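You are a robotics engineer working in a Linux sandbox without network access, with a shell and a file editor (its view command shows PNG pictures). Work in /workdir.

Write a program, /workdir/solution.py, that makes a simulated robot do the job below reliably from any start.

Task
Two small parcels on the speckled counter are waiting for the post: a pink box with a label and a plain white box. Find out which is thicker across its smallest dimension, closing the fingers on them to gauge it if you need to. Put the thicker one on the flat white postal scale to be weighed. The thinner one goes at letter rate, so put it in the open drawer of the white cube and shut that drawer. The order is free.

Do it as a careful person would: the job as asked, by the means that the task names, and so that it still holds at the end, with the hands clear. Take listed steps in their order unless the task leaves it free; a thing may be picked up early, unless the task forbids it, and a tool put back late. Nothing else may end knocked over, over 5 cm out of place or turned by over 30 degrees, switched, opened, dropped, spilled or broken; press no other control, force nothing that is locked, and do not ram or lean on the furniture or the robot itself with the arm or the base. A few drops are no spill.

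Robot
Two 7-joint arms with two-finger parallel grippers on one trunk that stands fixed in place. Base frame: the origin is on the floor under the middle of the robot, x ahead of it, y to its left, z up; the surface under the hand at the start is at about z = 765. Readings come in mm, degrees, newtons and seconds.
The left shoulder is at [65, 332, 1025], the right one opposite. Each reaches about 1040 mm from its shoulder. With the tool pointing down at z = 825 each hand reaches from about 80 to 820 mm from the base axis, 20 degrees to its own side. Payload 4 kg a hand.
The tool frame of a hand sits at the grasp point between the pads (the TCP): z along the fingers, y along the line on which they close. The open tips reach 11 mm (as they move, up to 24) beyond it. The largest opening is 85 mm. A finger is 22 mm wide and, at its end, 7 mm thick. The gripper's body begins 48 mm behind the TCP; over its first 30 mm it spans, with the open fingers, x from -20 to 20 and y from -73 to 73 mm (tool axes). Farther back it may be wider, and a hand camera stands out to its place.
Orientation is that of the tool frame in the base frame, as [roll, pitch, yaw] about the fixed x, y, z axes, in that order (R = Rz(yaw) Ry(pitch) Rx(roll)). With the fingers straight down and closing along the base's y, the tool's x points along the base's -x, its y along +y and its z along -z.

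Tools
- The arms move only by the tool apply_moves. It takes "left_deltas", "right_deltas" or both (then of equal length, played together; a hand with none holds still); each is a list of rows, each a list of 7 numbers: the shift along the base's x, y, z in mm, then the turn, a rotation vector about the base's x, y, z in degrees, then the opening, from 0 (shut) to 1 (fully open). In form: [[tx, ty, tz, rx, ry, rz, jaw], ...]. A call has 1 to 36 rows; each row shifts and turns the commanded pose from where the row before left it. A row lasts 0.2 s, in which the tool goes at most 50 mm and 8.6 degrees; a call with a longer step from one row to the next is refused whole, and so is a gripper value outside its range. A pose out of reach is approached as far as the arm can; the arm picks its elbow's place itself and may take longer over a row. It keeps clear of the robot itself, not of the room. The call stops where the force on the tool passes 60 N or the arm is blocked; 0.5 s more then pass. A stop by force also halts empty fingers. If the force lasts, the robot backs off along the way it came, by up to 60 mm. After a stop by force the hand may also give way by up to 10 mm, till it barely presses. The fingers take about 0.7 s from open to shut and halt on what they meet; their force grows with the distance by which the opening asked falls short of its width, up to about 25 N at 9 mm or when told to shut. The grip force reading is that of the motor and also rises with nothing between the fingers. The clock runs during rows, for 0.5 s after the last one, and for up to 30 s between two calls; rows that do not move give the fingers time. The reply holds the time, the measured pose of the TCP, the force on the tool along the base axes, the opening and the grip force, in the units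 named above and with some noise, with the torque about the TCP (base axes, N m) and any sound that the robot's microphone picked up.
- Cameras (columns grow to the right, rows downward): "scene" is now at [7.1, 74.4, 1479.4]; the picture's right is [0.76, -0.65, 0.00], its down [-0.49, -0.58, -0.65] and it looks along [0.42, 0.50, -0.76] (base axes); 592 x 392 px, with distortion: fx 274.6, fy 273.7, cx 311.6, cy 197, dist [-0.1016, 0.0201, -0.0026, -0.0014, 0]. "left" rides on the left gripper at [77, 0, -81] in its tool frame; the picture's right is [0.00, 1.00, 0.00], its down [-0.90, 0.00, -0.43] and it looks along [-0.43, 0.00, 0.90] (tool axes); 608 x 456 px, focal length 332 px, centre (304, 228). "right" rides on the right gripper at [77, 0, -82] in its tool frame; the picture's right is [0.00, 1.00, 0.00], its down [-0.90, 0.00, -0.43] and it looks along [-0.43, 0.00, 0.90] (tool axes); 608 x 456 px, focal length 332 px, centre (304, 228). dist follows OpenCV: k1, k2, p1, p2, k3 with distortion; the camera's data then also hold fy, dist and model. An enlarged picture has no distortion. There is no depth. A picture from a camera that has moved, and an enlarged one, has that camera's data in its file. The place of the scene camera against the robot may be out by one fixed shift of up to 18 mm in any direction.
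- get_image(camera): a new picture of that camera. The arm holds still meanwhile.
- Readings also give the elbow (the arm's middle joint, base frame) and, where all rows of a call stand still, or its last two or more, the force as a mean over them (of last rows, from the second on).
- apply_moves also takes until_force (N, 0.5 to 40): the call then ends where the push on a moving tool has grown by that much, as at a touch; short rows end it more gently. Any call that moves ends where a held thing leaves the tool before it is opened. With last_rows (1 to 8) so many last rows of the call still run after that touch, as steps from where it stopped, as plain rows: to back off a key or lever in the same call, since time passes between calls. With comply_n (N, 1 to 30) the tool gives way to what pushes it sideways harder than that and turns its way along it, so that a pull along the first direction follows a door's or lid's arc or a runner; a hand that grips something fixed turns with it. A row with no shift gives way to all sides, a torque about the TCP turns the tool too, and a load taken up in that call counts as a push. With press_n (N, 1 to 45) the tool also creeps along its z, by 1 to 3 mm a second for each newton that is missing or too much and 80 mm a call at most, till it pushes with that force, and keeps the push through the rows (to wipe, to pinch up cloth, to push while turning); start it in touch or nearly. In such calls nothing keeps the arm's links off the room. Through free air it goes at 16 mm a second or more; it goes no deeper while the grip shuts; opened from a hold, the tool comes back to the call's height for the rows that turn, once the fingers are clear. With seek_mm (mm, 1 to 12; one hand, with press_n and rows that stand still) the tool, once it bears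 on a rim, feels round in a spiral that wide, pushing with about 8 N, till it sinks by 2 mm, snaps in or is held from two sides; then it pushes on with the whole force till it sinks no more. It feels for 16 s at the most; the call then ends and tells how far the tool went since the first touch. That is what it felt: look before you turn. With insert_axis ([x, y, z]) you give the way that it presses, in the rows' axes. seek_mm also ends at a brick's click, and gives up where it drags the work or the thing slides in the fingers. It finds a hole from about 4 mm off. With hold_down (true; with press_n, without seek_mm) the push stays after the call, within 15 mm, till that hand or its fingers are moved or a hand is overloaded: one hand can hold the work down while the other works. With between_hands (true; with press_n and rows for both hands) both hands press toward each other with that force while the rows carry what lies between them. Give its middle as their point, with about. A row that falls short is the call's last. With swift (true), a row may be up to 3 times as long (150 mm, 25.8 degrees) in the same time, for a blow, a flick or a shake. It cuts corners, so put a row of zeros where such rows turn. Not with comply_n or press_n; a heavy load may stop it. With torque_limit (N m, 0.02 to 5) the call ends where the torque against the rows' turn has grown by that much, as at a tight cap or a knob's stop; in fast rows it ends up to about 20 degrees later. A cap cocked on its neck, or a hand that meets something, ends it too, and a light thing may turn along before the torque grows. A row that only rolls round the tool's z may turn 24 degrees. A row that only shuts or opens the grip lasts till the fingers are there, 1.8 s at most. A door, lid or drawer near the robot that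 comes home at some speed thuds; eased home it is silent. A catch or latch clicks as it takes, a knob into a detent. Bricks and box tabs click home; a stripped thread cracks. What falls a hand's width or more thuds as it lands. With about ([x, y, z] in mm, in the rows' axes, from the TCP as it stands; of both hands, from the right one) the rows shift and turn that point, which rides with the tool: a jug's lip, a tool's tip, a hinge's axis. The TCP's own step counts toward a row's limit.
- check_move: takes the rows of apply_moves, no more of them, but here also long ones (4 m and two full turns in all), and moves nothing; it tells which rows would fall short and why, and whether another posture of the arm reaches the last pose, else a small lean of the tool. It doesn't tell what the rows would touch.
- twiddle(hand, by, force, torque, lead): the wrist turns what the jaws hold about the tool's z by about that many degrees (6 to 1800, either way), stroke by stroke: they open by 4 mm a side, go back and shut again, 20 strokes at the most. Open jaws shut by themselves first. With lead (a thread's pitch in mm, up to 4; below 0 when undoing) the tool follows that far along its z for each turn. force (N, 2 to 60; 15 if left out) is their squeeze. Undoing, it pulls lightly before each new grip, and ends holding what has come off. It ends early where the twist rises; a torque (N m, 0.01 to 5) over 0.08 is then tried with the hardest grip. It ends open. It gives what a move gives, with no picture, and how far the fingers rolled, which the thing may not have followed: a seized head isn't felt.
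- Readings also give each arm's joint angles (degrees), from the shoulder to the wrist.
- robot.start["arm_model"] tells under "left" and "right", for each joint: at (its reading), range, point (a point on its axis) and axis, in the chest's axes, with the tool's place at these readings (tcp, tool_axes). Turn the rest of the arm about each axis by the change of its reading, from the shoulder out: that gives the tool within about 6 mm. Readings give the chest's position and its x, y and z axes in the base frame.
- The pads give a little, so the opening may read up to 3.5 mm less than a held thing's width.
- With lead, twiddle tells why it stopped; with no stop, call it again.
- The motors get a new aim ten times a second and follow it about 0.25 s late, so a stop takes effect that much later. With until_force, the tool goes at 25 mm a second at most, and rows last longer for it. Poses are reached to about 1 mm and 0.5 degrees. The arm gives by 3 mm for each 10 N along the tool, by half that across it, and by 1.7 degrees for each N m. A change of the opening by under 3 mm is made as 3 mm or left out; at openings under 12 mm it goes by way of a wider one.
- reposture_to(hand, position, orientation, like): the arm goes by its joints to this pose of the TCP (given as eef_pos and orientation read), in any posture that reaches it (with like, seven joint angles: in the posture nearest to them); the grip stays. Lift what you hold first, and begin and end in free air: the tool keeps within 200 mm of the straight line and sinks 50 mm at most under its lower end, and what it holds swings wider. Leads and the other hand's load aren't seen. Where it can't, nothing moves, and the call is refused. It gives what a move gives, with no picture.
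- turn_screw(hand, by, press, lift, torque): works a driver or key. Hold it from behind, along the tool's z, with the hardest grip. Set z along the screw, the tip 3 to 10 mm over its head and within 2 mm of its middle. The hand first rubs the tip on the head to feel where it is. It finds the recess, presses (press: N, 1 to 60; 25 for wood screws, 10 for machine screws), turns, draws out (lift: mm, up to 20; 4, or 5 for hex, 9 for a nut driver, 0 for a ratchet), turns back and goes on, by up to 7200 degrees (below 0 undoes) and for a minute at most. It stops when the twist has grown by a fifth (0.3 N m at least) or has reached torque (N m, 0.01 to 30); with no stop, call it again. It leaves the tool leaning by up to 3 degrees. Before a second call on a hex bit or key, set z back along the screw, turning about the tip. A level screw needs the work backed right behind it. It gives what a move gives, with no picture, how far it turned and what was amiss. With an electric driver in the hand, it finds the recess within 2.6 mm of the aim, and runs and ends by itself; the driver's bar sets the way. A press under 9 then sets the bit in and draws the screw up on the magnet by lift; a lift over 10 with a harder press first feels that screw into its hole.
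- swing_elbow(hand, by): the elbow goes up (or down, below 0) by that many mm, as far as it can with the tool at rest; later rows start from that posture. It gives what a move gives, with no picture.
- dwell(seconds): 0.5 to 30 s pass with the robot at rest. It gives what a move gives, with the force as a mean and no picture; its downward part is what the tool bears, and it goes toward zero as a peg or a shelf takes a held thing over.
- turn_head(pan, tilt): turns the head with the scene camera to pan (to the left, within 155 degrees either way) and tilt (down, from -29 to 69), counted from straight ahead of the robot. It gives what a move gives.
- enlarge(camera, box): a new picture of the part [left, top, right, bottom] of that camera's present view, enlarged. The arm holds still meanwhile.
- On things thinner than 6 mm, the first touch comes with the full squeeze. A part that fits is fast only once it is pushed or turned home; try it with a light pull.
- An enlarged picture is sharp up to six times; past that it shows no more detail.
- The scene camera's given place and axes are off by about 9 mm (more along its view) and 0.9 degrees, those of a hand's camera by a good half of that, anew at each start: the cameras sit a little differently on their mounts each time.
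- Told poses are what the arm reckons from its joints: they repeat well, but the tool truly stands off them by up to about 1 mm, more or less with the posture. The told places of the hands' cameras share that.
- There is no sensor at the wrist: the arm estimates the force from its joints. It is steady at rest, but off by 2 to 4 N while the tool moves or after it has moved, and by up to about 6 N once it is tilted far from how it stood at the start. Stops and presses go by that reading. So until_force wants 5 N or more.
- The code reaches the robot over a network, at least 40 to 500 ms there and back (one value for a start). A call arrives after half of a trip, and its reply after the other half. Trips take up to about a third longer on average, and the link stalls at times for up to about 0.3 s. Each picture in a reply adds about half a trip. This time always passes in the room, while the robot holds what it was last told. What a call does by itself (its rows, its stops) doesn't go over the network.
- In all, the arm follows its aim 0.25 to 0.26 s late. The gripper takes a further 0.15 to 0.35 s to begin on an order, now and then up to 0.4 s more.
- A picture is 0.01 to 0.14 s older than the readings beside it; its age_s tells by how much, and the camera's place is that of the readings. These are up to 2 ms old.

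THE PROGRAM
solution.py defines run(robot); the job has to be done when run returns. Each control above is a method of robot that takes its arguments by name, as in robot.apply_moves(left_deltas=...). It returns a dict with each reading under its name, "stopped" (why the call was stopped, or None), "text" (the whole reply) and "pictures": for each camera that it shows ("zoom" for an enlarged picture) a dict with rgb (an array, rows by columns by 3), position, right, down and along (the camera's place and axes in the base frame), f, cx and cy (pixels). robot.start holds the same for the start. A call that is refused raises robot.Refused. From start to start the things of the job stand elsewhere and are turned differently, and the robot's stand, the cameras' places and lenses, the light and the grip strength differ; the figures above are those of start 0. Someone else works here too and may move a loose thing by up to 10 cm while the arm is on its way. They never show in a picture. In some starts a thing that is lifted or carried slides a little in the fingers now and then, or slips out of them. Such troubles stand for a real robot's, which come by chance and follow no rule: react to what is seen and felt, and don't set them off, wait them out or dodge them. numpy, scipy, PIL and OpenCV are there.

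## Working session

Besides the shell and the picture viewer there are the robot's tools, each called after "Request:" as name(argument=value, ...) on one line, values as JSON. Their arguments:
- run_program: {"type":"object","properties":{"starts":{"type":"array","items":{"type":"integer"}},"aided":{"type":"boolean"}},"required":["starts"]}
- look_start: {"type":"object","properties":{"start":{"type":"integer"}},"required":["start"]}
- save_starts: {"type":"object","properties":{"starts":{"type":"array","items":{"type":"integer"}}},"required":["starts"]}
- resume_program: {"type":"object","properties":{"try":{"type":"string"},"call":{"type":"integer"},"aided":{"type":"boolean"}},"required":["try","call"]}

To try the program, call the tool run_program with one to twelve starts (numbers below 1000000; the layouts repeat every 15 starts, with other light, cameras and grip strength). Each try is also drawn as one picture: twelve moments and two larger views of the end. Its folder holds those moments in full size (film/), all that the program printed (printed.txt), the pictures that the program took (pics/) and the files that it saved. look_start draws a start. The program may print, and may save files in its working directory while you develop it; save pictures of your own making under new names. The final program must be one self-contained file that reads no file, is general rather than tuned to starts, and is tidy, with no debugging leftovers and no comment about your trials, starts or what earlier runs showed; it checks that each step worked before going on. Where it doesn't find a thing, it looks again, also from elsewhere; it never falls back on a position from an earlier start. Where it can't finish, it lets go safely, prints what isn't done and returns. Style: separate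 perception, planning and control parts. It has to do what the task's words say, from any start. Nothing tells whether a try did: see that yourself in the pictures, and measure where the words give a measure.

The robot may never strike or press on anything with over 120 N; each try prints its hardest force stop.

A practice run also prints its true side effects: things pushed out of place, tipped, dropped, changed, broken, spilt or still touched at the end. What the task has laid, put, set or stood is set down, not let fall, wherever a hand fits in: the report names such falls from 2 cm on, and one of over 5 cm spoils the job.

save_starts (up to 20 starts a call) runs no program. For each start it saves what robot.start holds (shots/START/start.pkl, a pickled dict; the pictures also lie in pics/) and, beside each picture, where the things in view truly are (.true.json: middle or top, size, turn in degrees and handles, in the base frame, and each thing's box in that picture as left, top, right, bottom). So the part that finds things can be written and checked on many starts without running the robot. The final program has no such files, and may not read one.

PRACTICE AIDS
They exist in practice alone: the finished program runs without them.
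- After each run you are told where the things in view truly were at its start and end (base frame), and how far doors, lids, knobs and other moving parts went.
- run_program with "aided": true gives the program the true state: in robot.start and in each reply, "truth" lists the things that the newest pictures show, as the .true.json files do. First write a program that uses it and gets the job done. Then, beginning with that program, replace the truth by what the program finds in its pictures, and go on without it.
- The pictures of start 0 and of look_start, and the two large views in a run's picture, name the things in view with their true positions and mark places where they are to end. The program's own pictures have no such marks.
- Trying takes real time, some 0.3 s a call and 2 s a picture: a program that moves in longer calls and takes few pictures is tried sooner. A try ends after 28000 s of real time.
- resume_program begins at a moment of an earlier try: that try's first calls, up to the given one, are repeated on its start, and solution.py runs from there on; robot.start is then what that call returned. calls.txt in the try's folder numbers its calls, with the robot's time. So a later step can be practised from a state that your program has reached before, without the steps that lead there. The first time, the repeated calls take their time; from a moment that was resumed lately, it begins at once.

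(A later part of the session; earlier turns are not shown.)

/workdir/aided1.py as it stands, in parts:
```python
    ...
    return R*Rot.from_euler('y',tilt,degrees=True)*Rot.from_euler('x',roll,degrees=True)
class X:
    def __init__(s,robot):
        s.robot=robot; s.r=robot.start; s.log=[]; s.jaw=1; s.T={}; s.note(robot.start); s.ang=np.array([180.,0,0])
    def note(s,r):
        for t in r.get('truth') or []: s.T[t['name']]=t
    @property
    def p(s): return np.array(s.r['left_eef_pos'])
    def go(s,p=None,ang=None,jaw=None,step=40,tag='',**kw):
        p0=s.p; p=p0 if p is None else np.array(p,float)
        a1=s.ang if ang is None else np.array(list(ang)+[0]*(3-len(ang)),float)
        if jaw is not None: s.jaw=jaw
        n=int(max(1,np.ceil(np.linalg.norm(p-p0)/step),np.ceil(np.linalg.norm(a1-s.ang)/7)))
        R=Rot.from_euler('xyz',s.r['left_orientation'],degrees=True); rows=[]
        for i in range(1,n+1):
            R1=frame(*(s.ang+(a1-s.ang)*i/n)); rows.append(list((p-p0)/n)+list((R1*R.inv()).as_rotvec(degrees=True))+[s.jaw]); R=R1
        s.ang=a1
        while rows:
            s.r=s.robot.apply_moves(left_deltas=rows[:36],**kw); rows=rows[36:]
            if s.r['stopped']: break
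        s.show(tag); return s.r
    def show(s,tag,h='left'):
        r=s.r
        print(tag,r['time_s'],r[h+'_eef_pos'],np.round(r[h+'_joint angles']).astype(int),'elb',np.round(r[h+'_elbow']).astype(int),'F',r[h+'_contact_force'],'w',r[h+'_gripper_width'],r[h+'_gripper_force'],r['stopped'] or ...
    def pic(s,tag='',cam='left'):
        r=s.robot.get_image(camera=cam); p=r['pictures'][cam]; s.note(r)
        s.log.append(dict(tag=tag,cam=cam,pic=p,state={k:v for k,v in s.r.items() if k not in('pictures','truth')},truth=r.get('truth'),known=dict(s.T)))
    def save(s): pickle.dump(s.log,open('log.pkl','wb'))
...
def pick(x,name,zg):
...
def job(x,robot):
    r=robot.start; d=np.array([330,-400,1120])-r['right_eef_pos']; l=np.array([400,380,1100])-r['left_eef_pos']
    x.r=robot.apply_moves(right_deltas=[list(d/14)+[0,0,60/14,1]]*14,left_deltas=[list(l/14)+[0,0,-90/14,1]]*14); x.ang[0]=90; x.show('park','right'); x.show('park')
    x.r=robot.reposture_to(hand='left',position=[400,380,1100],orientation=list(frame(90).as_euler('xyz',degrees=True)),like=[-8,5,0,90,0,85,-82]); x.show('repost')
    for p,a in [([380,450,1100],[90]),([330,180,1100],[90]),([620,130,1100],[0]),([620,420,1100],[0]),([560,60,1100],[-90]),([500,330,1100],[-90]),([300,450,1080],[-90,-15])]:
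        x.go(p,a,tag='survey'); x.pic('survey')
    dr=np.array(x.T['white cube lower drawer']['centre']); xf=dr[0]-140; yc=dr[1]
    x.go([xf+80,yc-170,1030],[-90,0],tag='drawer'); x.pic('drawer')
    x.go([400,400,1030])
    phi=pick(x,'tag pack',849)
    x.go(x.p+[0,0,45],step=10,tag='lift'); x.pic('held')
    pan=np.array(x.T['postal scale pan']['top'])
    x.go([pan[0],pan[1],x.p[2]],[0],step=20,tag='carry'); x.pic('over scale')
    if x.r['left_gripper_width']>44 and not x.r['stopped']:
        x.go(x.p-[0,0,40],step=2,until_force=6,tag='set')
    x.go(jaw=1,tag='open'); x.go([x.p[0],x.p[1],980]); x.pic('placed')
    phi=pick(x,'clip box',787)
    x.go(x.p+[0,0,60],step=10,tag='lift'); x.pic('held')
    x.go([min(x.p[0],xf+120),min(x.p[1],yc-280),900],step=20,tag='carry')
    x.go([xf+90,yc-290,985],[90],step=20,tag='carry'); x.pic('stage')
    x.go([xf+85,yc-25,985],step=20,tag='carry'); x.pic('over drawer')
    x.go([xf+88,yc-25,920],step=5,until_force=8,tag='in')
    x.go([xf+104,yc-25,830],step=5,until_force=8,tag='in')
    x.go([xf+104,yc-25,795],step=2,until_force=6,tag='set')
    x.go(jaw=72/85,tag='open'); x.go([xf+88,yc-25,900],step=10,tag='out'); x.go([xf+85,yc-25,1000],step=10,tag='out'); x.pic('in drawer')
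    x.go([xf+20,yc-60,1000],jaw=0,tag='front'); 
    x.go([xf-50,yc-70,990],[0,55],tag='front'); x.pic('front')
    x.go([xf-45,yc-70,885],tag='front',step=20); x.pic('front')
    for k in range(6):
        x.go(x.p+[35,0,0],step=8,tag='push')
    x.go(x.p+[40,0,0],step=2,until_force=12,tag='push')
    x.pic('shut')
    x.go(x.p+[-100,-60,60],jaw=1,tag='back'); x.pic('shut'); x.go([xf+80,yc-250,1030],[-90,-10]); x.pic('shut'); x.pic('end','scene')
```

Request:
run_program(starts=[0], aided=true)

```text
start 0: the program crashed; ended at 68 s after 49 calls; force stops 0; side effects: none; picture: runs/004_start0/film.png
truly, at the start (base frame, mm): tag pack middle [632.0, 198.0, 815.0], turned 122.0 degrees; postal scale pan top [710.0, 429.0, 783.0], turned 0.0 degrees; clip box middle [458.0, 324.0, 777.0], turned 116.0 degrees; white cube lower drawer compartment top [481.0, 822.0, 786.0], turned -90.0 degrees; white cube lower drawer middle [463.0, 822.0, 835.0], slid to 200.0 (shut 0.0, open 225.0); white backdrop board middle [490.0, -154.0, 767.0], turned 3.0 degrees
truly, at the end (base frame, mm): tag pack middle [710.0, 429.0, 833.0], turned 90.0 degrees; clip box middle [437.0, 348.0, 777.0], turned 124.0 degrees; white cube lower drawer middle [463.0, 822.0, 835.0], slid to 200.0 (shut 0.0, open 225.0); postal scale middle [710.0, 411.0, 774.0], turned 0.0 degrees; scrunchie middle [230.0, 700.0, 738.0], turned 52.0 degrees; white backdrop board middle [490.0, -154.0, 767.0], turned 3.0 degrees
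truly, parts that move: white cube lower drawer slides from 0 (shut) to 225 (open) mm: 200 at the start, 200 to 200 on the way, 200 at the end; postal scale tare button slides from 0 (shut) to 2 (open) mm: -0 at the start, -0 to -0 on the way, -0 at the end; white cube upper drawer slides from 0 (shut) to 225 (open) mm: 0 at the start, 0 to 0 on the way, 0 at the end; white desk upper corner drawer slides from 0 (shut) to 268 (open) mm: 0 at the start, 0 to 0 on the way, 0 at the end
s on the row's line, as far along as the tool got {'stopped in row 16 (left hand)': "the force on the tool changed by as much as was asked; the commanded pose now lies on the row's line, as far along as the tool got"}
open 54.0 [710.2, 429.4, 868.2] [-15  58 -19  47  17  77   1] elb [ 403  430 1247] F [2.0, -1.0, 2.0] w 85.1 0.1  
 55.1 [709.2, 429.9, 979.4] [-13  56 -18  31  16  95   4] elb [ 397  414 1262] F [0.3, 0.2, -0.8] w 85.1 0.0  
 56.0 [709.5, 429.8, 979.3] [-13  56 -18  30  16  95   4] elb [ 398  414 1261] F [0.3, 0.1, 0.5] w 85.1 0.0  
above 58.8 [459.4, 324.0, 950.1] [-14  19 -18 103   7  58 -33] elb [ 192  368 1423] F [1.6, -0.7, 0.8] w 85.1 0.0  
pre 60.4 [457.2, 324.1, 824.8] [-10  32 -15 113  14  37 -40] elb [ 274  374 1384] F [-0.1, -0.1, 0.5] w 85.1 0.0  
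down 62.7 [458.4, 324.4, 787.6] [ -9  36 -13 115  15  30 -41] elb [ 302  373 1366] F [0.2, -0.7, 1.0] w 85.1 0.1  
shut 63.9 [459.2, 323.6, 788.0] [ -9  36 -14 114  15  32 -41] elb [ 304  374 1365] F [0.4, 0.6, 2.6] w 58.9 23.4  
lift 65.8 [458.6, 324.1, 848.0] [-11  29 -16 112  12  41 -38] elb [ 258  373 1394] F [1.3, -1.8, -1.5] w 58.9 23.2  
carry 67.1 [443.2, 323.7, 899.3] [-13  22 -18 111   9  48 -36] elb [ 210  370 1416] F [1.4, -2.8, -0.1] w 58.9 23.7  
carry 68.2 [435.4, 381.2, 922.9] [-18  19 -12 109   5  53 -40] elb [ 186  377 1424] F [1.1, -2.3, 2.4] w 48.3 0.1 stopped in row 4 (left hand): the held thing left the tool; the commanded pose is now the measured one {'heard': 'thud', 'stopped in row 4 (left hand)': 'the held thing left the tool; the commanded pose is now the measured one'}
Traceback (most recent call last):
  File "solution.py", line 50, in run
    try: job(x,robot)
         ~~~^^^^^^^^^
  File "solution.py", line 72, in job
    x.go([xf+85,yc-25,985],step=20,tag='carry'); x.pic('over drawer')
    ~~~~^^^^^^^^^^^^^^^^^^^^^^^^^^^^^^^^^^^^^^^
  File "solution.py", line 24, in go
    s.r=s.robot.apply_moves(left_deltas=rows[:36],**kw); rows=rows[36:]
        ~~~~~~~~~~~~~~~~~~~^^^^^^^^^^^^^^^^^^^^^^^^^^^^
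Refused: row 1 steps farther than a row can; nothing moved
```

```bash
cd /workdir; cat runs/004*/printed.txt | cut -c1-250
```

```text
park 5.4 [331.3, -384.5, 1119.0] [ -62   54 -132   97   42  117  176] elb [ 206 -633 1279] F [-0.4, -1.1, -0.3] w 85.1 0.0  {'right hand out of reach, approached as far as the arm can': 'row 14 (row 14: joint 6, 7 at its end (1 is at the shoulder); s
park 5.4 [400.3, 380.6, 1100.2] [ 57   8  76  94  -8  85 -70] elb [ 104  281 1441] F [0.5, -0.1, 1.8] w 85.1 0.0  {'right hand out of reach, approached as far as the arm can': 'row 14 (row 14: joint 6, 7 at its end (1 is at the shoulder); short by 17
repost 9.5 [400.0, 379.9, 1100.2] [ -8   4   0  92   0  84 -82] elb [  91  340 1444] F [-0.2, -2.0, 0.6] w 85.1 0.0  
survey 11.2 [380.7, 449.3, 1100.1] [-15   4   6  92  -1  84 -69] elb [  87  343 1445] F [-0.4, -0.8, 0.7] w 85.1 0.0  
survey 14.0 [330.3, 180.9, 1100.6] [   9    0  -19   97    0   83 -118] elb [  58  336 1446] F [1.1, -0.4, 0.3] w 85.1 0.1  
survey 17.4 [620.3, 131.4, 1100.6] [ 12  45 -27  31  20 106 -27] elb [ 352  273 1323] F [1.2, -0.8, 1.2] w 85.1 0.1  
survey 19.9 [619.7, 419.3, 1098.6] [-19  40 -28  43  18 100   0] elb [ 311  425 1349] F [1.0, -2.5, 0.6] w 85.1 0.1  
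survey 23.1 [560.1, 60.2, 1100.1] [ 14  44 -46  41  31 104  47] elb [ 340  270 1333] F [2.0, -1.1, 1.0] w 85.1 0.0  
survey 25.9 [499.9, 328.7, 1100.3] [-33  25 -54  74  20  90  72] elb [ 201  432 1408] F [1.0, 0.5, 2.1] w 85.1 0.1  
survey 27.8 [300.0, 450.4, 1079.4] [-65 -12 -43 109   6  74 111] elb [  15  251 1436] F [0.7, 0.0, 0.4] w 85.1 0.1  
drawer 29.8 [404.0, 652.3, 1030.7] [-66  28 -37  79  17  79 119] elb [ 132  508 1399] F [1.4, -1.0, 0.4] w 85.1 0.1  
 32.6 [399.0, 401.1, 1030.0] [-50  10 -44 101   7  71  94] elb [ 100  389 1440] F [1.1, -1.0, 0.0] w 85.1 0.0  
 34.2 [398.3, 400.1, 1029.9] [-50  10 -44 101   8  72  93] elb [ 101  390 1439] F [1.1, 0.0, 0.0] w 85.1 0.0  
above 38.4 [632.7, 198.3, 950.3] [  6  43 -14  61  10  77 -51] elb [ 347  305 1332] F [1.5, -0.2, 1.4] w 85.1 0.2  
pre 39.6 [632.0, 197.8, 900.8] [  6  45 -14  67  11  69 -52] elb [ 356  303 1323] F [1.5, -0.3, 0.6] w 85.1 0.1  
down 42.6 [631.7, 198.4, 848.3] [  6  49 -13  70  11  63 -52] elb [ 374  300 1303] F [-0.2, -1.2, 2.1] w 85.1 0.1  
shut 43.9 [631.6, 198.5, 849.6] [  6  48 -13  71  11  62 -52] elb [ 372  300 1306] F [-0.3, -2.4, 2.5] w 48.3 24.9  
lift 45.6 [631.8, 198.2, 894.6] [  6  46 -15  67  11  68 -52] elb [ 359  306 1320] F [0.2, -1.0, -0.4] w 47.9 24.3  
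carry 48.8 [709.5, 429.3, 893.2] [-15  58 -20  44  17  81   1] elb [ 400  428 1253] F [1.6, -1.9, -0.4] w 47.9 25.3  
set 52.7 [710.2, 429.4, 868.1] [-15  58 -19  47  17  77   1] elb [ 403  431 1247] F [1.6, -1.0, 2.0] w 47.9 24.0 stopped in row 16 (left hand): the force on the tool changed by as much as was asked; the commanded pose now lies on the row's line, as f
open 54.0 [710.2, 429.4, 868.2] [-15  58 -19  47  17  77   1] elb [ 403  430 1247] F [2.0, -1.0, 2.0] w 85.1 0.1  
 55.1 [709.2, 429.9, 979.4] [-13  56 -18  31  16  95   4] elb [ 397  414 1262] F [0.3, 0.2, -0.8] w 85.1 0.0  
 56.0 [709.5, 429.8, 979.3] [-13  56 -18  30  16  95   4] elb [ 398  414 1261] F [0.3, 0.1, 0.5] w 85.1 0.0  
above 58.8 [459.4, 324.0, 950.1] [-14  19 -18 103   7  58 -33] elb [ 192  368 1423] F [1.6, -0.7, 0.8] w 85.1 0.0  
pre 60.4 [457.2, 324.1, 824.8] [-10  32 -15 113  14  37 -40] elb [ 274  374 1384] F [-0.1, -0.1, 0.5] w 85.1 0.0  
down 62.7 [458.4, 324.4, 787.6] [ -9  36 -13 115  15  30 -41] elb [ 302  373 1366] F [0.2, -0.7, 1.0] w 85.1 0.1  
shut 63.9 [459.2, 323.6, 788.0] [ -9  36 -14 114  15  32 -41] elb [ 304  374 1365] F [0.4, 0.6, 2.6] w 58.9 23.4  
lift 65.8 [458.6, 324.1, 848.0] [-11  29 -16 112  12  41 -38] elb [ 258  373 1394] F [1.3, -1.8, -1.5] w 58.9 23.2  
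carry 67.1 [443.2, 323.7, 899.3] [-13  22 -18 111   9  48 -36] elb [ 210  370 1416] F [1.4, -2.8, -0.1] w 58.9 23.7  
carry 68.2 [435.4, 381.2, 922.9] [-18  19 -12 109   5  53 -40] elb [ 186  377 1424] F [1.1, -2.3, 2.4] w 48.3 0.1 stopped in row 4 (left hand): the held thing left the tool; the commanded pose is now the measured one {'heard': 'thud', 'stopped in row
Traceback (most recent call last):
  File "solution.py", line 50, in run
    try: job(x,robot)
         ~~~^^^^^^^^^
  File "solution.py", line 72, in job
    x.go([xf+85,yc-25,985],step=20,tag='carry'); x.pic('over drawer')
    ~~~~^^^^^^^^^^^^^^^^^^^^^^^^^^^^^^^^^^^^^^^
  File "solution.py", line 24, in go
    s.r=s.robot.apply_moves(left_deltas=rows[:36],**kw); rows=rows[36:]
        ~~~~~~~~~~~~~~~~~~~^^^^^^^^^^^^^^^^^^^^^^^^^^^^
Refused: row 1 steps farther than a row can; nothing moved
```

```bash
cd /workdir; python3 - <<'E'
s=open('aided1.py').read()
s=s.replace("""        s.ang=a1
        while rows:
            s.r=s.robot.apply_moves(left_deltas=rows[:36],**kw); rows=rows[36:]
            if s.r['stopped']: break
        s.show(tag); return s.r""","""        s.ang=a1
        while rows:
            s.r=s.robot.apply_moves(left_deltas=rows[:36],**kw); rows=rows[36:]
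            if s.r['stopped']:
                M=Rot.from_euler('xyz',s.r['left_orientation'],degrees=True).as_matrix()
                if not s.ang[1:].any(): s.ang[0]=np.degrees(np.arctan2(M[1,0],M[0,0]))
                break
        s.show(tag)
        if 'left the tool' in (s.r['stopped'] or ''): raise Slip()
        return s.r""").replace("class X:","class Slip(Exception): pass\nclass X:").replace("[0,0,60/14,1]","[0,0,-70/14,1]")
i=s.index("    phi=pick(x,'tag pack',849)"); j=s.index("    x.go([xf+20,yc-60,1000]")
s=s[:i]+'''    def white():
        phi=pick(x,'tag pack',849)
        x.go(x.p+[0,0,45],step=10,tag='lift'); x.pic('held')
        pan=np.array(x.T['postal scale pan']['top'])
        x.go([pan[0],pan[1],x.p[2]],[0],step=20,tag='carry'); x.pic('over scale')
        x.go(x.p-[0,0,40],step=2,until_force=6,tag='set')
        x.go(jaw=1,tag='open'); x.go([x.p[0],x.p[1],980]); x.pic('placed')
    def pink():
        phi=pick(x,'clip box',787)
        x.go(x.p+[0,0,60],step=10,tag='lift'); x.pic('held')
        x.go([min(x.p[0],xf+120),min(x.p[1],yc-280),900],step=20,tag='carry')
        x.go([xf+90,yc-290,985],[90],step=20,tag='carry'); x.pic('stage')
        x.go([xf+85,yc-25,985],step=20,tag='carry'); x.pic('over drawer')
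        x.go([xf+88,yc-25,920],step=5,until_force=8,tag='in')
        x.go([xf+104,yc-25,830],step=5,until_force=8,tag='in')
        x.go([xf+104,yc-25,795],step=2,until_force=6,tag='set')
        x.go(jaw=72/85,tag='open'); x.go([xf+88,yc-25,900],step=10,tag='out'); x.go([xf+85,yc-25,1000],step=10,tag='out'); x.pic('in drawer')
    for f,name in [(white,'tag pack'),(pink,'clip box')]:
        for k in range(3):
            try: f(); break
            except Slip:
                p=x.p; x.go([p[0],p[1],1020],jaw=1); x.pic('slip')
                if p[1]<yc-200:
                    x.go([p[0],p[1]-60,1040],[-90]); x.pic('slip'); x.go([p[0]+40,p[1],1040],[0]); x.pic('slip')
                t=x.T[name]; print('SLIPPED',p,t)
                if t['tilt']>5 and t['tilt']<175 or t['centre'][1]>yc-200: return
'''+s[j:]
open('aided1.py','w').write(s)
E
cp aided1.py solution.py
```

```text
(no output)
```

Request:
run_program(starts=[0,2,5], aided=true)

```text
start 0: the program ran to its end; ended at 122 s after 83 calls; force stops 0; side effects: none; picture: runs/005_start0/film.png
truly, at the start (base frame, mm): tag pack middle [632.0, 198.0, 815.0], turned 122.0 degrees; postal scale pan top [710.0, 429.0, 783.0], turned 0.0 degrees; clip box middle [458.0, 324.0, 777.0], turned 116.0 degrees; white cube lower drawer compartment top [481.0, 822.0, 786.0], turned -90.0 degrees; white cube lower drawer middle [463.0, 822.0, 835.0], slid to 200.0 (shut 0.0, open 225.0); white backdrop board middle [490.0, -154.0, 767.0], turned 3.0 degrees
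truly, at the end (base frame, mm): tag pack middle [710.0, 429.0, 833.0], turned 90.0 degrees; clip box middle [627.0, 796.0, 798.0], turned -180.0 degrees; white cube lower drawer middle [663.0, 822.0, 835.0], slid to 0.0 (shut 0.0, open 225.0); scrunchie middle [230.0, 700.0, 738.0], turned 52.0 degrees; white cube upper drawer middle [663.0, 822.0, 995.0], slid to 0.0 (shut 0.0, open 225.0); scrunchie middle [230.0, 800.0, 738.0], turned 1.0 degrees; beaded wooden stand middle [680.0, 810.0, 1179.0], turned 0.0 degrees; white cube middle [695.0, 822.0, 938.0], turned -90.0 degrees; sewing machine start button middle [557.0, -710.0, 950.0], slid to -0.0 (shut 0.0, open 3.0); postal scale middle [710.0, 411.0, 774.0], turned 0.0 degrees; scrunchie middle [145.0, 765.0, 740.0], turned 83.0 degrees; label printer middle [665.0, 835.0, 1276.0], turned -55.0 degrees; white desk upper corner drawer middle [412.0, 728.0, 618.0], slid to 0.0 (shut 0.0, open 268.0)
truly, parts that move: white cube lower drawer slides from 0 (shut) to 225 (open) mm: 200 at the start, -0 to 200 on the way, 0 at the end; postal scale tare button slides from 0 (shut) to 2 (open) mm: -0 at the start, -0 to -0 on the way, -0 at the end; white cube upper drawer slides from 0 (shut) to 225 (open) mm: 0 at the start, 0 to 0 on the way, 0 at the end; white desk upper corner drawer slides from 0 (shut) to 268 (open) mm: 0 at the start, 0 to 0 on the way, 0 at the end; white desk lower corner drawer slides from 0 (shut) to 268 (open) mm: 0 at the start, 0 to 0 on the way, 0 at the end; sewing machine start button slides from 0 (shut) to 3 (open) mm: -0 at the start, -0 to -0 on the way, -0 at the end
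8] w 58.5 22.9 stopped in row 14 (left hand): the force on the tool changed by as much as was asked; the commanded pose now lies on the row's line, as far along as the tool got {'stopped in row 14 (left hand)': "the force on the tool changed by as much as was asked; the commanded pose now lies on the row's line, as far along as the tool got"}
open 91.5 [427.6, 797.2, 808.1] [-50  51   4  71  -3  58 -36] elb [ 267  586 1287] F [1.5, -1.2, 0.2] w 73.0 0.1  
out 94.1 [409.9, 797.0, 900.6] [-51  44   4  68  -3  68 -35] elb [ 239  560 1328] F [1.3, -1.7, 0.0] w 73.0 0.1  
out 96.6 [408.7, 796.6, 998.9] [-51  40   5  57  -4  83 -34] elb [ 225  545 1347] F [2.5, -1.3, 0.6] w 73.0 0.0  
front 98.2 [342.7, 762.1, 999.8] [-54  30   6  74  -3  76 -31] elb [ 182  505 1388] F [1.9, -1.1, 1.2] w 0.0 20.1  
front 102.1 [272.4, 752.8, 990.9] [-135   47  -65  105  -19   43   96] elb [-162  541 1314] F [3.0, -1.5, 0.6] w 0.0 20.0  
front 104.0 [278.1, 751.6, 884.4] [-131   60  -59  110  -15   30  103] elb [-182  597 1241] F [3.9, -4.0, 0.1] w 0.0 19.9  
push 105.6 [309.2, 752.3, 885.1] [-127   59  -59  110  -16   26  101] elb [-161  613 1245] F [-4.0, -3.5, 0.9] w 0.0 15.1  
push 107.2 [344.7, 752.4, 885.0] [-122   60  -59  110  -17   23  100] elb [-137  632 1242] F [-4.5, -2.9, 2.3] w 0.0 14.7  
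push 108.8 [379.9, 752.4, 884.8] [-117   61  -60  109  -17   20   98] elb [-114  650 1236] F [-1.5, -2.8, 0.1] w 0.0 15.1  
push 110.4 [414.1, 752.4, 885.0] [-112   60  -59  108  -18   17   96] elb [ -84  663 1239] F [-3.5, -3.7, 1.2] w 0.0 14.9  
push 112.0 [449.3, 752.4, 884.9] [-107   61  -59  106  -19   14   94] elb [ -55  676 1236] F [-3.4, -2.9, 1.0] w 0.0 14.9  
push 113.5 [484.7, 752.4, 885.0] [-102   61  -58  103  -19   14   92] elb [ -22  685 1236] F [-3.7, -2.1, 2.7] w 0.0 14.8  
push 116.3 [497.3, 751.7, 885.1] [-100   61  -58  103  -19   12   91] elb [ -13  688 1233] F [0.5, -3.0, 2.1] w 0.0 15.8 stopped in row 11 (left hand): the force on the tool changed by as much as was asked; the commanded pose now lies on the row's line, as far along as the tool got {'heard': 'thud', 'stopped in row 11 (left hand)': "the force on the tool changed by as much as was asked; the commanded pose now lies on the row's line, as far along as the tool got"}
back 118.3 [397.9, 691.5, 944.3] [-119   51  -67  117  -20   16   90] elb [-107  609 1292] F [1.6, -1.1, 0.4] w 85.1 0.1  
 122.1 [401.9, 571.7, 1031.0] [-71  21 -58  95  29  73  97] elb [ 101  472 1419] F [0.2, -0.9, 0.1] w 85.1 0.1

start 2: the program ran to its end; ended at 114 s after 75 calls; force stops 0; side effects: none; picture: runs/005_start2/film.png
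truly, at the start (base frame, mm): tag pack middle [393.0, 274.0, 815.0], turned -56.0 degrees; postal scale pan top [660.0, 362.0, 783.0], turned 0.0 degrees; clip box middle [628.0, 533.0, 777.0], turned -115.0 degrees; white cube lower drawer compartment top [431.0, 822.0, 786.0], turned -90.0 degrees; white cube lower drawer middle [413.0, 822.0, 835.0], slid to 200.0 (shut 0.0, open 225.0); white cube upper drawer middle [613.0, 822.0, 995.0], slid to 0.0 (shut 0.0, open 225.0); beaded wooden stand middle [630.0, 810.0, 1179.0], turned 0.0 degrees; postal scale middle [660.0, 344.0, 774.0], turned 0.0 degrees; label printer middle [615.0, 835.0, 1276.0], turned -55.0 degrees
truly, at the end (base frame, mm): tag pack middle [661.0, 363.0, 833.0], turned -90.0 degrees; clip box middle [577.0, 797.0, 798.0], turned 0.0 degrees; white cube lower drawer middle [613.0, 822.0, 835.0], slid to 0.0 (shut 0.0, open 225.0); white cube upper drawer middle [613.0, 822.0, 995.0], slid to 0.0 (shut 0.0, open 225.0); scrunchie middle [180.0, 700.0, 738.0], turned 52.0 degrees; sewing machine start button middle [507.0, -710.0, 950.0], slid to -0.0 (shut 0.0, open 3.0); scrunchie middle [180.0, 800.0, 738.0], turned 1.0 degrees; white backdrop board middle [440.0, -221.0, 767.0], turned 3.0 degrees; beaded wooden stand middle [630.0, 810.0, 1179.0], turned 0.0 degrees; white cube middle [645.0, 822.0, 938.0], turned -90.0 degrees; scrunchie middle [95.0, 765.0, 740.0], turned 83.0 degrees; white desk upper corner drawer middle [363.0, 728.0, 618.0], slid to 0.0 (shut 0.0, open 268.0); label printer middle [615.0, 835.0, 1276.0], turned -55.0 degrees
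truly, parts that move: white cube lower drawer slides from 0 (shut) to 225 (open) mm: 200 at the start, -0 to 200 on the way, 0 at the end; white cube upper drawer slides from 0 (shut) to 225 (open) mm: 0 at the start, 0 to 0 on the way, 0 at the end; postal scale tare button slides from 0 (shut) to 2 (open) mm: -0 at the start, -0 to -0 on the way, -0 at the end; white desk upper corner drawer slides from 0 (shut) to 268 (open) mm: 0 at the start, 0 to 0 on the way, 0 at the end; white desk lower corner drawer slides from 0 (shut) to 268 (open) mm: 0 at the start, 0 to 0 on the way, 0 at the end; sewing machine start button slides from 0 (shut) to 3 (open) mm: -0 at the start, -0 to -0 on the way, -0 at the end
9] w 57.6 25.9 stopped in row 15 (left hand): the force on the tool changed by as much as was asked; the commanded pose now lies on the row's line, as far along as the tool got {'stopped in row 15 (left hand)': "the force on the tool changed by as much as was asked; the commanded pose now lies on the row's line, as far along as the tool got"}
open 82.8 [376.8, 797.2, 808.0] [-62  49 -11  78  10  54 -42] elb [ 204  612 1302] F [-0.2, 1.1, 1.0] w 73.0 0.0  
out 85.4 [360.6, 797.6, 900.8] [-64  41 -11  75   8  64 -38] elb [ 176  578 1344] F [-0.8, 0.5, -1.8] w 73.0 0.1  
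out 88.0 [357.8, 796.6, 998.6] [-64  36 -12  65   7  80 -38] elb [ 165  556 1364] F [0.0, -0.4, -0.5] w 73.0 0.0  
front 89.7 [292.9, 761.8, 1000.5] [-69  28 -12  79   6  74 -33] elb [ 124  513 1398] F [-0.4, 0.3, 0.2] w 0.0 24.9  
front 93.5 [222.5, 751.4, 988.9] [-144   56  -75  104   -3   46   85] elb [-224  523 1268] F [2.2, 3.2, -0.6] w 0.0 24.5  
front 95.4 [228.5, 752.3, 884.6] [-140   66  -67  108    3   37   90] elb [-235  570 1204] F [0.4, 1.9, 2.7] w 0.0 25.1  
push 97.1 [259.6, 752.9, 885.5] [-136   65  -67  109    3   31   88] elb [-218  587 1209] F [-9.5, 0.4, 0.6] w 0.0 20.9  
push 98.7 [295.0, 753.1, 885.4] [-131   65  -66  110    2   27   87] elb [-196  608 1210] F [-8.5, -0.7, -1.5] w 0.0 20.4  
push 100.3 [329.7, 752.8, 885.5] [-126   64  -66  110    1   24   84] elb [-168  627 1216] F [-10.2, 0.7, -0.9] w 0.0 21.4  
push 101.9 [364.9, 753.1, 885.2] [-121   64  -65  109    1   20   83] elb [-144  647 1212] F [-8.6, 0.9, -0.2] w 0.0 20.9  
push 103.5 [399.2, 753.2, 885.5] [-116   63  -64  108    0   18   80] elb [-112  662 1218] F [-10.5, 0.9, -0.5] w 0.0 20.8  
push 105.0 [434.7, 753.0, 885.5] [-111   63  -63  106   -1   14   78] elb [ -81  676 1218] F [-9.0, 1.6, -0.5] w 0.0 20.9  
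push 107.8 [447.3, 752.7, 885.5] [-109   63  -63  106   -1   14   77] elb [ -70  681 1218] F [-2.9, 1.2, 0.7] w 0.0 21.2 stopped in row 11 (left hand): the force on the tool changed by as much as was asked; the commanded pose now lies on the row's line, as far along as the tool got {'heard': 'thud', 'stopped in row 11 (left hand)': "the force on the tool changed by as much as was asked; the commanded pose now lies on the row's line, as far along as the tool got"}
back 109.8 [348.1, 692.4, 944.8] [-129   56  -73  119   -2   20   78] elb [-166  590 1266] F [0.6, 2.0, -0.9] w 85.1 0.0  
 113.8 [352.4, 573.4, 1029.5] [-89  22 -76 101  33  73  95] elb [  53  483 1417] F [0.9, 1.6, -1.4] w 85.1 0.0

start 5: the program ran to its end; ended at 140 s after 92 calls; force stops 0; side effects: shelf pack broken; picture: runs/005_start5/film.png
truly, at the start (base frame, mm): tag pack middle [321.0, 238.0, 815.0], turned 117.0 degrees; postal scale pan top [610.0, 419.0, 783.0], turned 0.0 degrees; clip box middle [436.0, 386.0, 777.0], turned -107.0 degrees; white cube lower drawer middle [363.0, 772.0, 835.0], slid to 200.0 (shut 0.0, open 225.0); white backdrop board middle [390.0, -164.0, 767.0], turned 3.0 degrees; postal scale middle [610.0, 401.0, 774.0], turned 0.0 degrees; scrunchie middle [130.0, 650.0, 738.0], turned 52.0 degrees
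truly, at the end (base frame, mm): tag pack middle [611.0, 419.0, 833.0], turned 90.0 degrees; white cube lower drawer middle [564.0, 772.0, 835.0], slid to 0.0 (shut 0.0, open 225.0); scrunchie middle [130.0, 650.0, 738.0], turned 52.0 degrees; white cube upper drawer middle [564.0, 772.0, 995.0], slid to 0.0 (shut 0.0, open 225.0); scrunchie middle [130.0, 750.0, 738.0], turned 1.0 degrees; postal scale middle [610.0, 401.0, 774.0], turned 0.0 degrees; white cube middle [597.0, 772.0, 938.0], turned -90.0 degrees; white backdrop board middle [390.0, -164.0, 767.0], turned 3.0 degrees; scrunchie middle [45.0, 715.0, 740.0], turned 83.0 degrees; white desk upper corner drawer middle [312.0, 678.0, 618.0], slid to 0.0 (shut 0.0, open 268.0)
truly, parts that move: white cube lower drawer slides from 0 (shut) to 225 (open) mm: 200 at the start, 0 to 200 on the way, 0 at the end; postal scale tare button slides from 0 (shut) to 2 (open) mm: -0 at the start, -0 to -0 on the way, -0 at the end; white cube upper drawer slides from 0 (shut) to 225 (open) mm: 0 at the start, 0 to 0 on the way, 0 at the end; white desk upper corner drawer slides from 0 (shut) to 268 (open) mm: 0 at the start, 0 to 0 on the way, 0 at the end
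.0 stopped in row 14 (left hand): the force on the tool changed by as much as was asked; the commanded pose now lies on the row's line, as far along as the tool got {'stopped in row 14 (left hand)': "the force on the tool changed by as much as was asked; the commanded pose now lies on the row's line, as far along as the tool got"}
open 107.8 [327.0, 747.0, 808.7] [-67  42 -15  94  15  45 -45] elb [ 165  591 1338] F [-0.7, 0.3, 2.4] w 72.5 0.1  
out 110.5 [311.4, 747.3, 900.0] [-70  34 -17  90  11  58 -40] elb [ 134  549 1376] F [-0.1, 0.1, 0.3] w 72.5 0.1  
out 113.4 [307.5, 747.0, 1000.2] [-71  27 -19  81   9  73 -38] elb [ 116  513 1400] F [-0.5, 1.0, -0.2] w 72.5 0.0  
front 114.8 [242.4, 711.6, 998.8] [-77  20 -18  93   6  69 -32] elb [  85  466 1422] F [1.2, -0.7, 0.7] w 0.0 14.0  
front 119.3 [174.0, 702.9, 991.3] [-140   33  -42  110  -37   62  124] elb [-118  472 1379] F [-1.6, -1.3, 0.1] w 0.0 14.2  
front 121.3 [178.3, 701.8, 885.0] [-136   47  -38  115  -36   47  135] elb [-165  536 1314] F [-3.3, -1.4, 0.6] w 0.0 14.2  
push 123.2 [209.7, 701.7, 885.0] [-133   47  -40  117  -39   42  134] elb [-154  548 1314] F [-11.1, -3.9, 1.0] w 0.0 16.7  
push 124.8 [244.7, 701.8, 885.1] [-130   48  -43  119  -43   38  133] elb [-142  563 1311] F [-9.5, -4.2, 0.0] w 0.0 16.0  
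push 126.4 [279.5, 701.8, 884.8] [-126   49  -45  120  -46   32  134] elb [-132  579 1305] F [-8.9, -2.2, 0.2] w 0.0 16.4  
push 128.1 [314.9, 702.0, 884.8] [-122   50  -48  120  -49   27  133] elb [-117  596 1299] F [-10.8, -1.4, 1.2] w 0.0 16.1  
push 129.7 [349.5, 702.0, 884.6] [-118   51  -50  119  -52   23  132] elb [ -99  614 1292] F [-9.6, -1.0, 0.1] w 0.0 16.0  
push 131.3 [384.5, 702.2, 884.9] [-114   53  -52  118  -54   18  131] elb [ -80  631 1284] F [-10.7, -2.5, 1.0] w 0.0 15.7  
push 134.1 [397.7, 701.5, 884.8] [-113   54  -54  118  -56   15  132] elb [ -77  638 1277] F [-1.5, -0.7, 0.6] w 0.0 13.7 stopped in row 11 (left hand): the force on the tool changed by as much as was asked; the commanded pose now lies on the row's line, as far along as the tool got {'heard': 'thud', 'stopped in row 11 (left hand)': "the force on the tool changed by as much as was asked; the commanded pose now lies on the row's line, as far along as the tool got"}
back 135.8 [298.1, 641.6, 945.7] [-133   39  -56  128  -50   32  129] elb [-124  515 1355] F [-1.8, 0.7, 0.3] w 85.1 0.1  
 139.8 [302.5, 521.7, 1030.0] [-87  -1 -55 111   9  65 119] elb [  51  317 1445] F [1.4, -0.1, 0.3] w 85.1 0.0
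```

```bash
cd /workdir; ls runs; grep -h -E "MOVED|SLIPPED|heard|leant" runs/00[5-7]*/printed.txt | cut -c1-300; tail -n 26 runs/005*/printed.txt | cut -c1-200
```

```text
002_start0
003_start1
004_start0
005_start0
005_start2
005_start5
MOVED late [458. 324. 777.] {'name': 'clip box', 'centre': [401.0, 310.0, 777.0], 'size': [60.0, 90.0, 25.0], 'yaw': 116.0, 'tilt': 0, 'foot_top_z': [765.0, 790.0]}
MOVED [401. 310. 777.] {'name': 'clip box', 'centre': [383.0, 305.0, 777.0], 'size': [60.0, 90.0, 25.0], 'yaw': 117.0, 'tilt': 0, 'foot_top_z': [765.0, 790.0]}
push 116.3 [497.3, 751.7, 885.1] [-100   61  -58  103  -19   12   91] elb [ -13  688 1233] F [0.5, -3.0, 2.1] w 0.0 15.8 stopped in row 11 (left hand): the force on the tool changed by as much as was asked; the commanded pose now lies on the row's line, as far along as the tool got {'heard': 'thud',
push 107.8 [447.3, 752.7, 885.5] [-109   63  -63  106   -1   14   77] elb [ -70  681 1218] F [-2.9, 1.2, 0.7] w 0.0 21.2 stopped in row 11 (left hand): the force on the tool changed by as much as was asked; the commanded pose now lies on the row's line, as far along as the tool got {'heard': 'thud',
lift 43.0 [319.7, 238.0, 895.1] [-14  13 -39 128  12  42 -60] elb [ 145  358 1436] F [1.1, 1.9, -0.5] w 45.1 21.4  {'heard': 'crack'}
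SLIPPED [437.5 312.3 894.4] {'name': 'tag pack', 'centre': [388.0, 285.0, 815.0], 'size': [50.0, 90.0, 100.0], 'yaw': 112.0, 'tilt': 0, 'foot_top_z': [765.0, 865.0]}
push 134.1 [397.7, 701.5, 884.8] [-113   54  -54  118  -56   15  132] elb [ -77  638 1277] F [-1.5, -0.7, 0.6] w 0.0 13.7 stopped in row 11 (left hand): the force on the tool changed by as much as was asked; the commanded pose now lies on the row's line, as far along as the tool got {'heard': 'thud'
==> runs/005_start0/printed.txt <==
above 61.8 [382.3, 305.5, 949.8] [-13  10 -20 115   4  55 -35] elb [ 129  352 1439] F [1.1, -1.4, 1.5] w 85.1 0.0  
pre 64.0 [384.2, 304.9, 825.6] [ -9  25 -17 126  14  30 -46] elb [ 235  362 1406] F [2.1, 0.6, 0.4] w 85.1 0.1  
down 66.2 [382.9, 304.7, 787.0] [ -5  31 -12 128  17  23 -49] elb [ 274  353 1387] F [1.9, 0.5, 0.0] w 85.1 0.0  
shut 67.5 [382.9, 305.3, 787.1] [ -5  31 -13 128  18  22 -49] elb [ 273  355 1387] F [1.3, 0.1, 2.3] w 58.5 23.5  
lift 69.5 [382.8, 304.6, 848.0] [-10  22 -18 125  11  35 -43] elb [ 214  364 1415] F [0.4, -1.7, 0.8] w 58.5 23.2  
carry 70.9 [383.2, 304.5, 899.2] [-12  16 -20 121   8  45 -40] elb [ 167  359 1431] F [0.2, -1.1, -0.8] w 58.5 23.5  
carry 74.8 [411.8, 531.8, 984.3] [-31  17  -2  98   0  65 -60] elb [ 161  398 1428] F [2.3, -0.2, -0.7] w 58.5 23.6  
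carry 78.2 [408.2, 796.8, 985.1] [-52  40   3  59  -2  81 -35] elb [ 223  549 1345] F [1.2, -0.3, 1.2] w 58.5 23.3  
in 82.5 [411.2, 796.9, 920.6] [-51  43   3  67  -2  70 -36] elb [ 234  556 1334] F [0.3, -2.0, -0.2] w 58.5 22.7  
in 86.8 [426.0, 796.7, 828.8] [-50  50   3  70  -3  60 -36] elb [ 261  581 1295] F [0.8, -1.9, -0.4] w 58.5 23.4  
set 90.3 [427.6, 797.2, 808.1] [-50  51   4  71  -3  58 -36] elb [ 267  586 1287] F [1.3, -1.4, 0.8] w 58.5 22.9 stopped in row 14 (left hand): the force on the tool changed by as much as was asked; t
open 91.5 [427.6, 797.2, 808.1] [-50  51   4  71  -3  58 -36] elb [ 267  586 1287] F [1.5, -1.2, 0.2] w 73.0 0.1  
out 94.1 [409.9, 797.0, 900.6] [-51  44   4  68  -3  68 -35] elb [ 239  560 1328] F [1.3, -1.7, 0.0] w 73.0 0.1  
out 96.6 [408.7, 796.6, 998.9] [-51  40   5  57  -4  83 -34] elb [ 225  545 1347] F [2.5, -1.3, 0.6] w 73.0 0.0  
front 98.2 [342.7, 762.1, 999.8] [-54  30   6  74  -3  76 -31] elb [ 182  505 1388] F [1.9, -1.1, 1.2] w 0.0 20.1  
front 102.1 [272.4, 752.8, 990.9] [-135   47  -65  105  -19   43   96] elb [-162  541 1314] F [3.0, -1.5, 0.6] w 0.0 20.0  
front 104.0 [278.1, 751.6, 884.4] [-131   60  -59  110  -15   30  103] elb [-182  597 1241] F [3.9, -4.0, 0.1] w 0.0 19.9  
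push 105.6 [309.2, 752.3, 885.1] [-127   59  -59  110  -16   26  101] elb [-161  613 1245] F [-4.0, -3.5, 0.9] w 0.0 15.1  
push 107.2 [344.7, 752.4, 885.0] [-122   60  -59  110  -17   23  100] elb [-137  632 1242] F [-4.5, -2.9, 2.3] w 0.0 14.7  
push 108.8 [379.9, 752.4, 884.8] [-117   61  -60  109  -17   20   98] elb [-114  650 1236] F [-1.5, -2.8, 0.1] w 0.0 15.1  
push 110.4 [414.1, 752.4, 885.0] [-112   60  -59  108  -18   17   96] elb [ -84  663 1239] F [-3.5, -3.7, 1.2] w 0.0 14.9  
push 112.0 [449.3, 752.4, 884.9] [-107   61  -59  106  -19   14   94] elb [ -55  676 1236] F [-3.4, -2.9, 1.0] w 0.0 14.9  
push 113.5 [484.7, 752.4, 885.0] [-102   61  -58  103  -19   14   92] elb [ -22  685 1236] F [-3.7, -2.1, 2.7] w 0.0 14.8  
push 116.3 [497.3, 751.7, 885.1] [-100   61  -58  103  -19   12   91] elb [ -13  688 1233] F [0.5, -3.0, 2.1] w 0.0 15.8 stopped in row 11 (left hand): the force on the tool changed by as much as was 
back 118.3 [397.9, 691.5, 944.3] [-119   51  -67  117  -20   16   90] elb [-107  609 1292] F [1.6, -1.1, 0.4] w 85.1 0.1  
 122.1 [401.9, 571.7, 1031.0] [-71  21 -58  95  29  73  97] elb [ 101  472 1419] F [0.2, -0.9, 0.1] w 85.1 0.1  

==> runs/005_start2/printed.txt <==
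above 52.3 [628.0, 533.5, 949.9] [-34  49 -36  56  26  82  30] elb [ 317  514 1303] F [-0.4, 0.0, -0.7] w 85.1 0.0  
pre 54.0 [627.8, 533.3, 825.4] [-35  56 -34  67  31  65  26] elb [ 341  533 1263] F [0.4, 0.1, -0.8] w 85.1 0.0  
down 56.3 [628.4, 533.0, 786.5] [-35  59 -32  69  31  61  25] elb [ 351  539 1246] F [0.0, 0.9, 0.9] w 85.1 0.0  
shut 57.5 [628.2, 533.2, 786.9] [-34  59 -32  68  32  61  25] elb [ 352  537 1246] F [-0.7, -0.1, -0.6] w 57.6 25.7  
lift 59.4 [627.6, 532.7, 846.5] [-35  55 -34  65  29  68  27] elb [ 336  530 1271] F [0.1, -0.3, -1.4] w 57.6 25.8  
carry 62.8 [394.3, 533.1, 900.1] [-62  28 -42 109  24  52  33] elb [ 145  502 1399] F [0.5, 0.0, -2.0] w 57.6 25.8  
carry 66.8 [363.6, 531.9, 985.4] [-49  12 -19 105   4  63 -61] elb [ 114  401 1436] F [0.2, 0.1, -2.4] w 57.6 26.0  
carry 70.3 [357.8, 795.8, 984.7] [-64  37 -13  67   8  77 -38] elb [ 164  559 1362] F [-0.1, -1.0, -0.1] w 57.6 26.0  
in 73.6 [360.9, 797.5, 920.2] [-64  40 -12  73   9  68 -39] elb [ 175  574 1348] F [-0.2, 0.7, -0.2] w 57.6 25.7  
in 78.0 [375.8, 797.1, 830.9] [-63  47 -12  78  10  56 -41] elb [ 195  605 1313] F [0.8, 0.4, -0.2] w 57.6 25.9  
set 81.5 [376.8, 797.2, 808.0] [-62  49 -11  78  10  54 -42] elb [ 204  612 1302] F [-0.2, 1.4, 1.9] w 57.6 25.9 stopped in row 15 (left hand): the force on the tool changed by as much as was asked; t
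open 82.8 [376.8, 797.2, 808.0] [-62  49 -11  78  10  54 -42] elb [ 204  612 1302] F [-0.2, 1.1, 1.0] w 73.0 0.0  
out 85.4 [360.6, 797.6, 900.8] [-64  41 -11  75   8  64 -38] elb [ 176  578 1344] F [-0.8, 0.5, -1.8] w 73.0 0.1  
out 88.0 [357.8, 796.6, 998.6] [-64  36 -12  65   7  80 -38] elb [ 165  556 1364] F [0.0, -0.4, -0.5] w 73.0 0.0  
front 89.7 [292.9, 761.8, 1000.5] [-69  28 -12  79   6  74 -33] elb [ 124  513 1398] F [-0.4, 0.3, 0.2] w 0.0 24.9  
front 93.5 [222.5, 751.4, 988.9] [-144   56  -75  104   -3   46   85] elb [-224  523 1268] F [2.2, 3.2, -0.6] w 0.0 24.5  
front 95.4 [228.5, 752.3, 884.6] [-140   66  -67  108    3   37   90] elb [-235  570 1204] F [0.4, 1.9, 2.7] w 0.0 25.1  
push 97.1 [259.6, 752.9, 885.5] [-136   65  -67  109    3   31   88] elb [-218  587 1209] F [-9.5, 0.4, 0.6] w 0.0 20.9  
push 98.7 [295.0, 753.1, 885.4] [-131   65  -66  110    2   27   87] elb [-196  608 1210] F [-8.5, -0.7, -1.5] w 0.0 20.4  
push 100.3 [329.7, 752.8, 885.5] [-126   64  -66  110    1   24   84] elb [-168  627 1216] F [-10.2, 0.7, -0.9] w 0.0 21.4  
push 101.9 [364.9, 753.1, 885.2] [-121   64  -65  109    1   20   83] elb [-144  647 1212] F [-8.6, 0.9, -0.2] w 0.0 20.9  
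push 103.5 [399.2, 753.2, 885.5] [-116   63  -64  108    0   18   80] elb [-112  662 1218] F [-10.5, 0.9, -0.5] w 0.0 20.8  
push 105.0 [434.7, 753.0, 885.5] [-111   63  -63  106   -1   14   78] elb [ -81  676 1218] F [-9.0, 1.6, -0.5] w 0.0 20.9  
push 107.8 [447.3, 752.7, 885.5] [-109   63  -63  106   -1   14   77] elb [ -70  681 1218] F [-2.9, 1.2, 0.7] w 0.0 21.2 stopped in row 11 (left hand): the force on the tool changed by as much as was 
back 109.8 [348.1, 692.4, 944.8] [-129   56  -73  119   -2   20   78] elb [-166  590 1266] F [0.6, 2.0, -0.9] w 85.1 0.0  
 113.8 [352.4, 573.4, 1029.5] [-89  22 -76 101  33  73  95] elb [  53  483 1417] F [0.9, 1.6, -1.4] w 85.1 0.0  

==> runs/005_start5/printed.txt <==
above 77.9 [436.2, 385.6, 949.3] [-42  22 -46 106  18  60   7] elb [ 169  440 1416] F [1.4, 1.9, 0.8] w 85.1 0.1  
pre 79.6 [436.4, 385.3, 825.5] [-34  34 -36 116  31  40  -4] elb [ 250  468 1374] F [-0.9, 0.3, 1.7] w 85.1 0.0  
down 82.1 [436.7, 386.5, 786.9] [-30  38 -31 118  36  33  -9] elb [ 280  466 1357] F [-0.3, -0.2, 0.7] w 85.1 0.0  
shut 83.4 [436.9, 386.4, 787.9] [-31  38 -31 117  35  34  -8] elb [ 279  468 1357] F [0.0, 0.4, 1.7] w 58.5 24.2  
lift 85.5 [436.1, 387.1, 846.8] [-36  32 -38 114  28  43  -2] elb [ 234  463 1384] F [1.2, -0.6, 0.6] w 58.5 23.9  
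carry 87.5 [343.8, 386.1, 900.5] [-52  16 -48 126  17  45  10] elb [ 122  420 1431] F [0.2, 0.8, -0.7] w 58.5 23.8  
carry 91.3 [312.4, 482.6, 985.5] [-56   4 -25 115   2  62 -60] elb [  69  354 1445] F [1.3, -0.9, -0.7] w 58.5 24.3  
carry 94.9 [308.6, 747.3, 985.3] [-71  28 -18  83   9  71 -39] elb [ 119  517 1397] F [1.9, -0.7, 1.1] w 58.5 24.1  
in 98.5 [311.6, 747.0, 918.8] [-71  32 -18  89  11  60 -40] elb [ 127  542 1382] F [-1.2, 1.7, 2.3] w 58.5 23.6  
in 103.0 [326.9, 746.9, 829.5] [-68  40 -16  93  14  49 -45] elb [ 158  583 1346] F [0.7, -0.2, 0.6] w 58.5 24.2  
set 106.4 [327.1, 747.0, 808.7] [-68  42 -16  94  14  45 -45] elb [ 163  592 1338] F [-0.9, 0.6, 3.4] w 58.5 24.0 stopped in row 14 (left hand): the force on the tool changed by as much as was asked; 
open 107.8 [327.0, 747.0, 808.7] [-67  42 -15  94  15  45 -45] elb [ 165  591 1338] F [-0.7, 0.3, 2.4] w 72.5 0.1  
out 110.5 [311.4, 747.3, 900.0] [-70  34 -17  90  11  58 -40] elb [ 134  549 1376] F [-0.1, 0.1, 0.3] w 72.5 0.1  
out 113.4 [307.5, 747.0, 1000.2] [-71  27 -19  81   9  73 -38] elb [ 116  513 1400] F [-0.5, 1.0, -0.2] w 72.5 0.0  
front 114.8 [242.4, 711.6, 998.8] [-77  20 -18  93   6  69 -32] elb [  85  466 1422] F [1.2, -0.7, 0.7] w 0.0 14.0  
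front 119.3 [174.0, 702.9, 991.3] [-140   33  -42  110  -37   62  124] elb [-118  472 1379] F [-1.6, -1.3, 0.1] w 0.0 14.2  
front 121.3 [178.3, 701.8, 885.0] [-136   47  -38  115  -36   47  135] elb [-165  536 1314] F [-3.3, -1.4, 0.6] w 0.0 14.2  
push 123.2 [209.7, 701.7, 885.0] [-133   47  -40  117  -39   42  134] elb [-154  548 1314] F [-11.1, -3.9, 1.0] w 0.0 16.7  
push 124.8 [244.7, 701.8, 885.1] [-130   48  -43  119  -43   38  133] elb [-142  563 1311] F [-9.5, -4.2, 0.0] w 0.0 16.0  
push 126.4 [279.5, 701.8, 884.8] [-126   49  -45  120  -46   32  134] elb [-132  579 1305] F [-8.9, -2.2, 0.2] w 0.0 16.4  
push 128.1 [314.9, 702.0, 884.8] [-122   50  -48  120  -49   27  133] elb [-117  596 1299] F [-10.8, -1.4, 1.2] w 0.0 16.1  
push 129.7 [349.5, 702.0, 884.6] [-118   51  -50  119  -52   23  132] elb [ -99  614 1292] F [-9.6, -1.0, 0.1] w 0.0 16.0  
push 131.3 [384.5, 702.2, 884.9] [-114   53  -52  118  -54   18  131] elb [ -80  631 1284] F [-10.7, -2.5, 1.0] w 0.0 15.7  
push 134.1 [397.7, 701.5, 884.8] [-113   54  -54  118  -56   15  132] elb [ -77  638 1277] F [-1.5, -0.7, 0.6] w 0.0 13.7 stopped in row 11 (left hand): the force on the tool changed by as much as was
back 135.8 [298.1, 641.6, 945.7] [-133   39  -56  128  -50   32  129] elb [-124  515 1355] F [-1.8, 0.7, 0.3] w 85.1 0.1  
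 139.8 [302.5, 521.7, 1030.0] [-87  -1 -55 111   9  65 119] elb [  51  317 1445] F [1.4, -0.1, 0.3] w 85.1 0.0  
```

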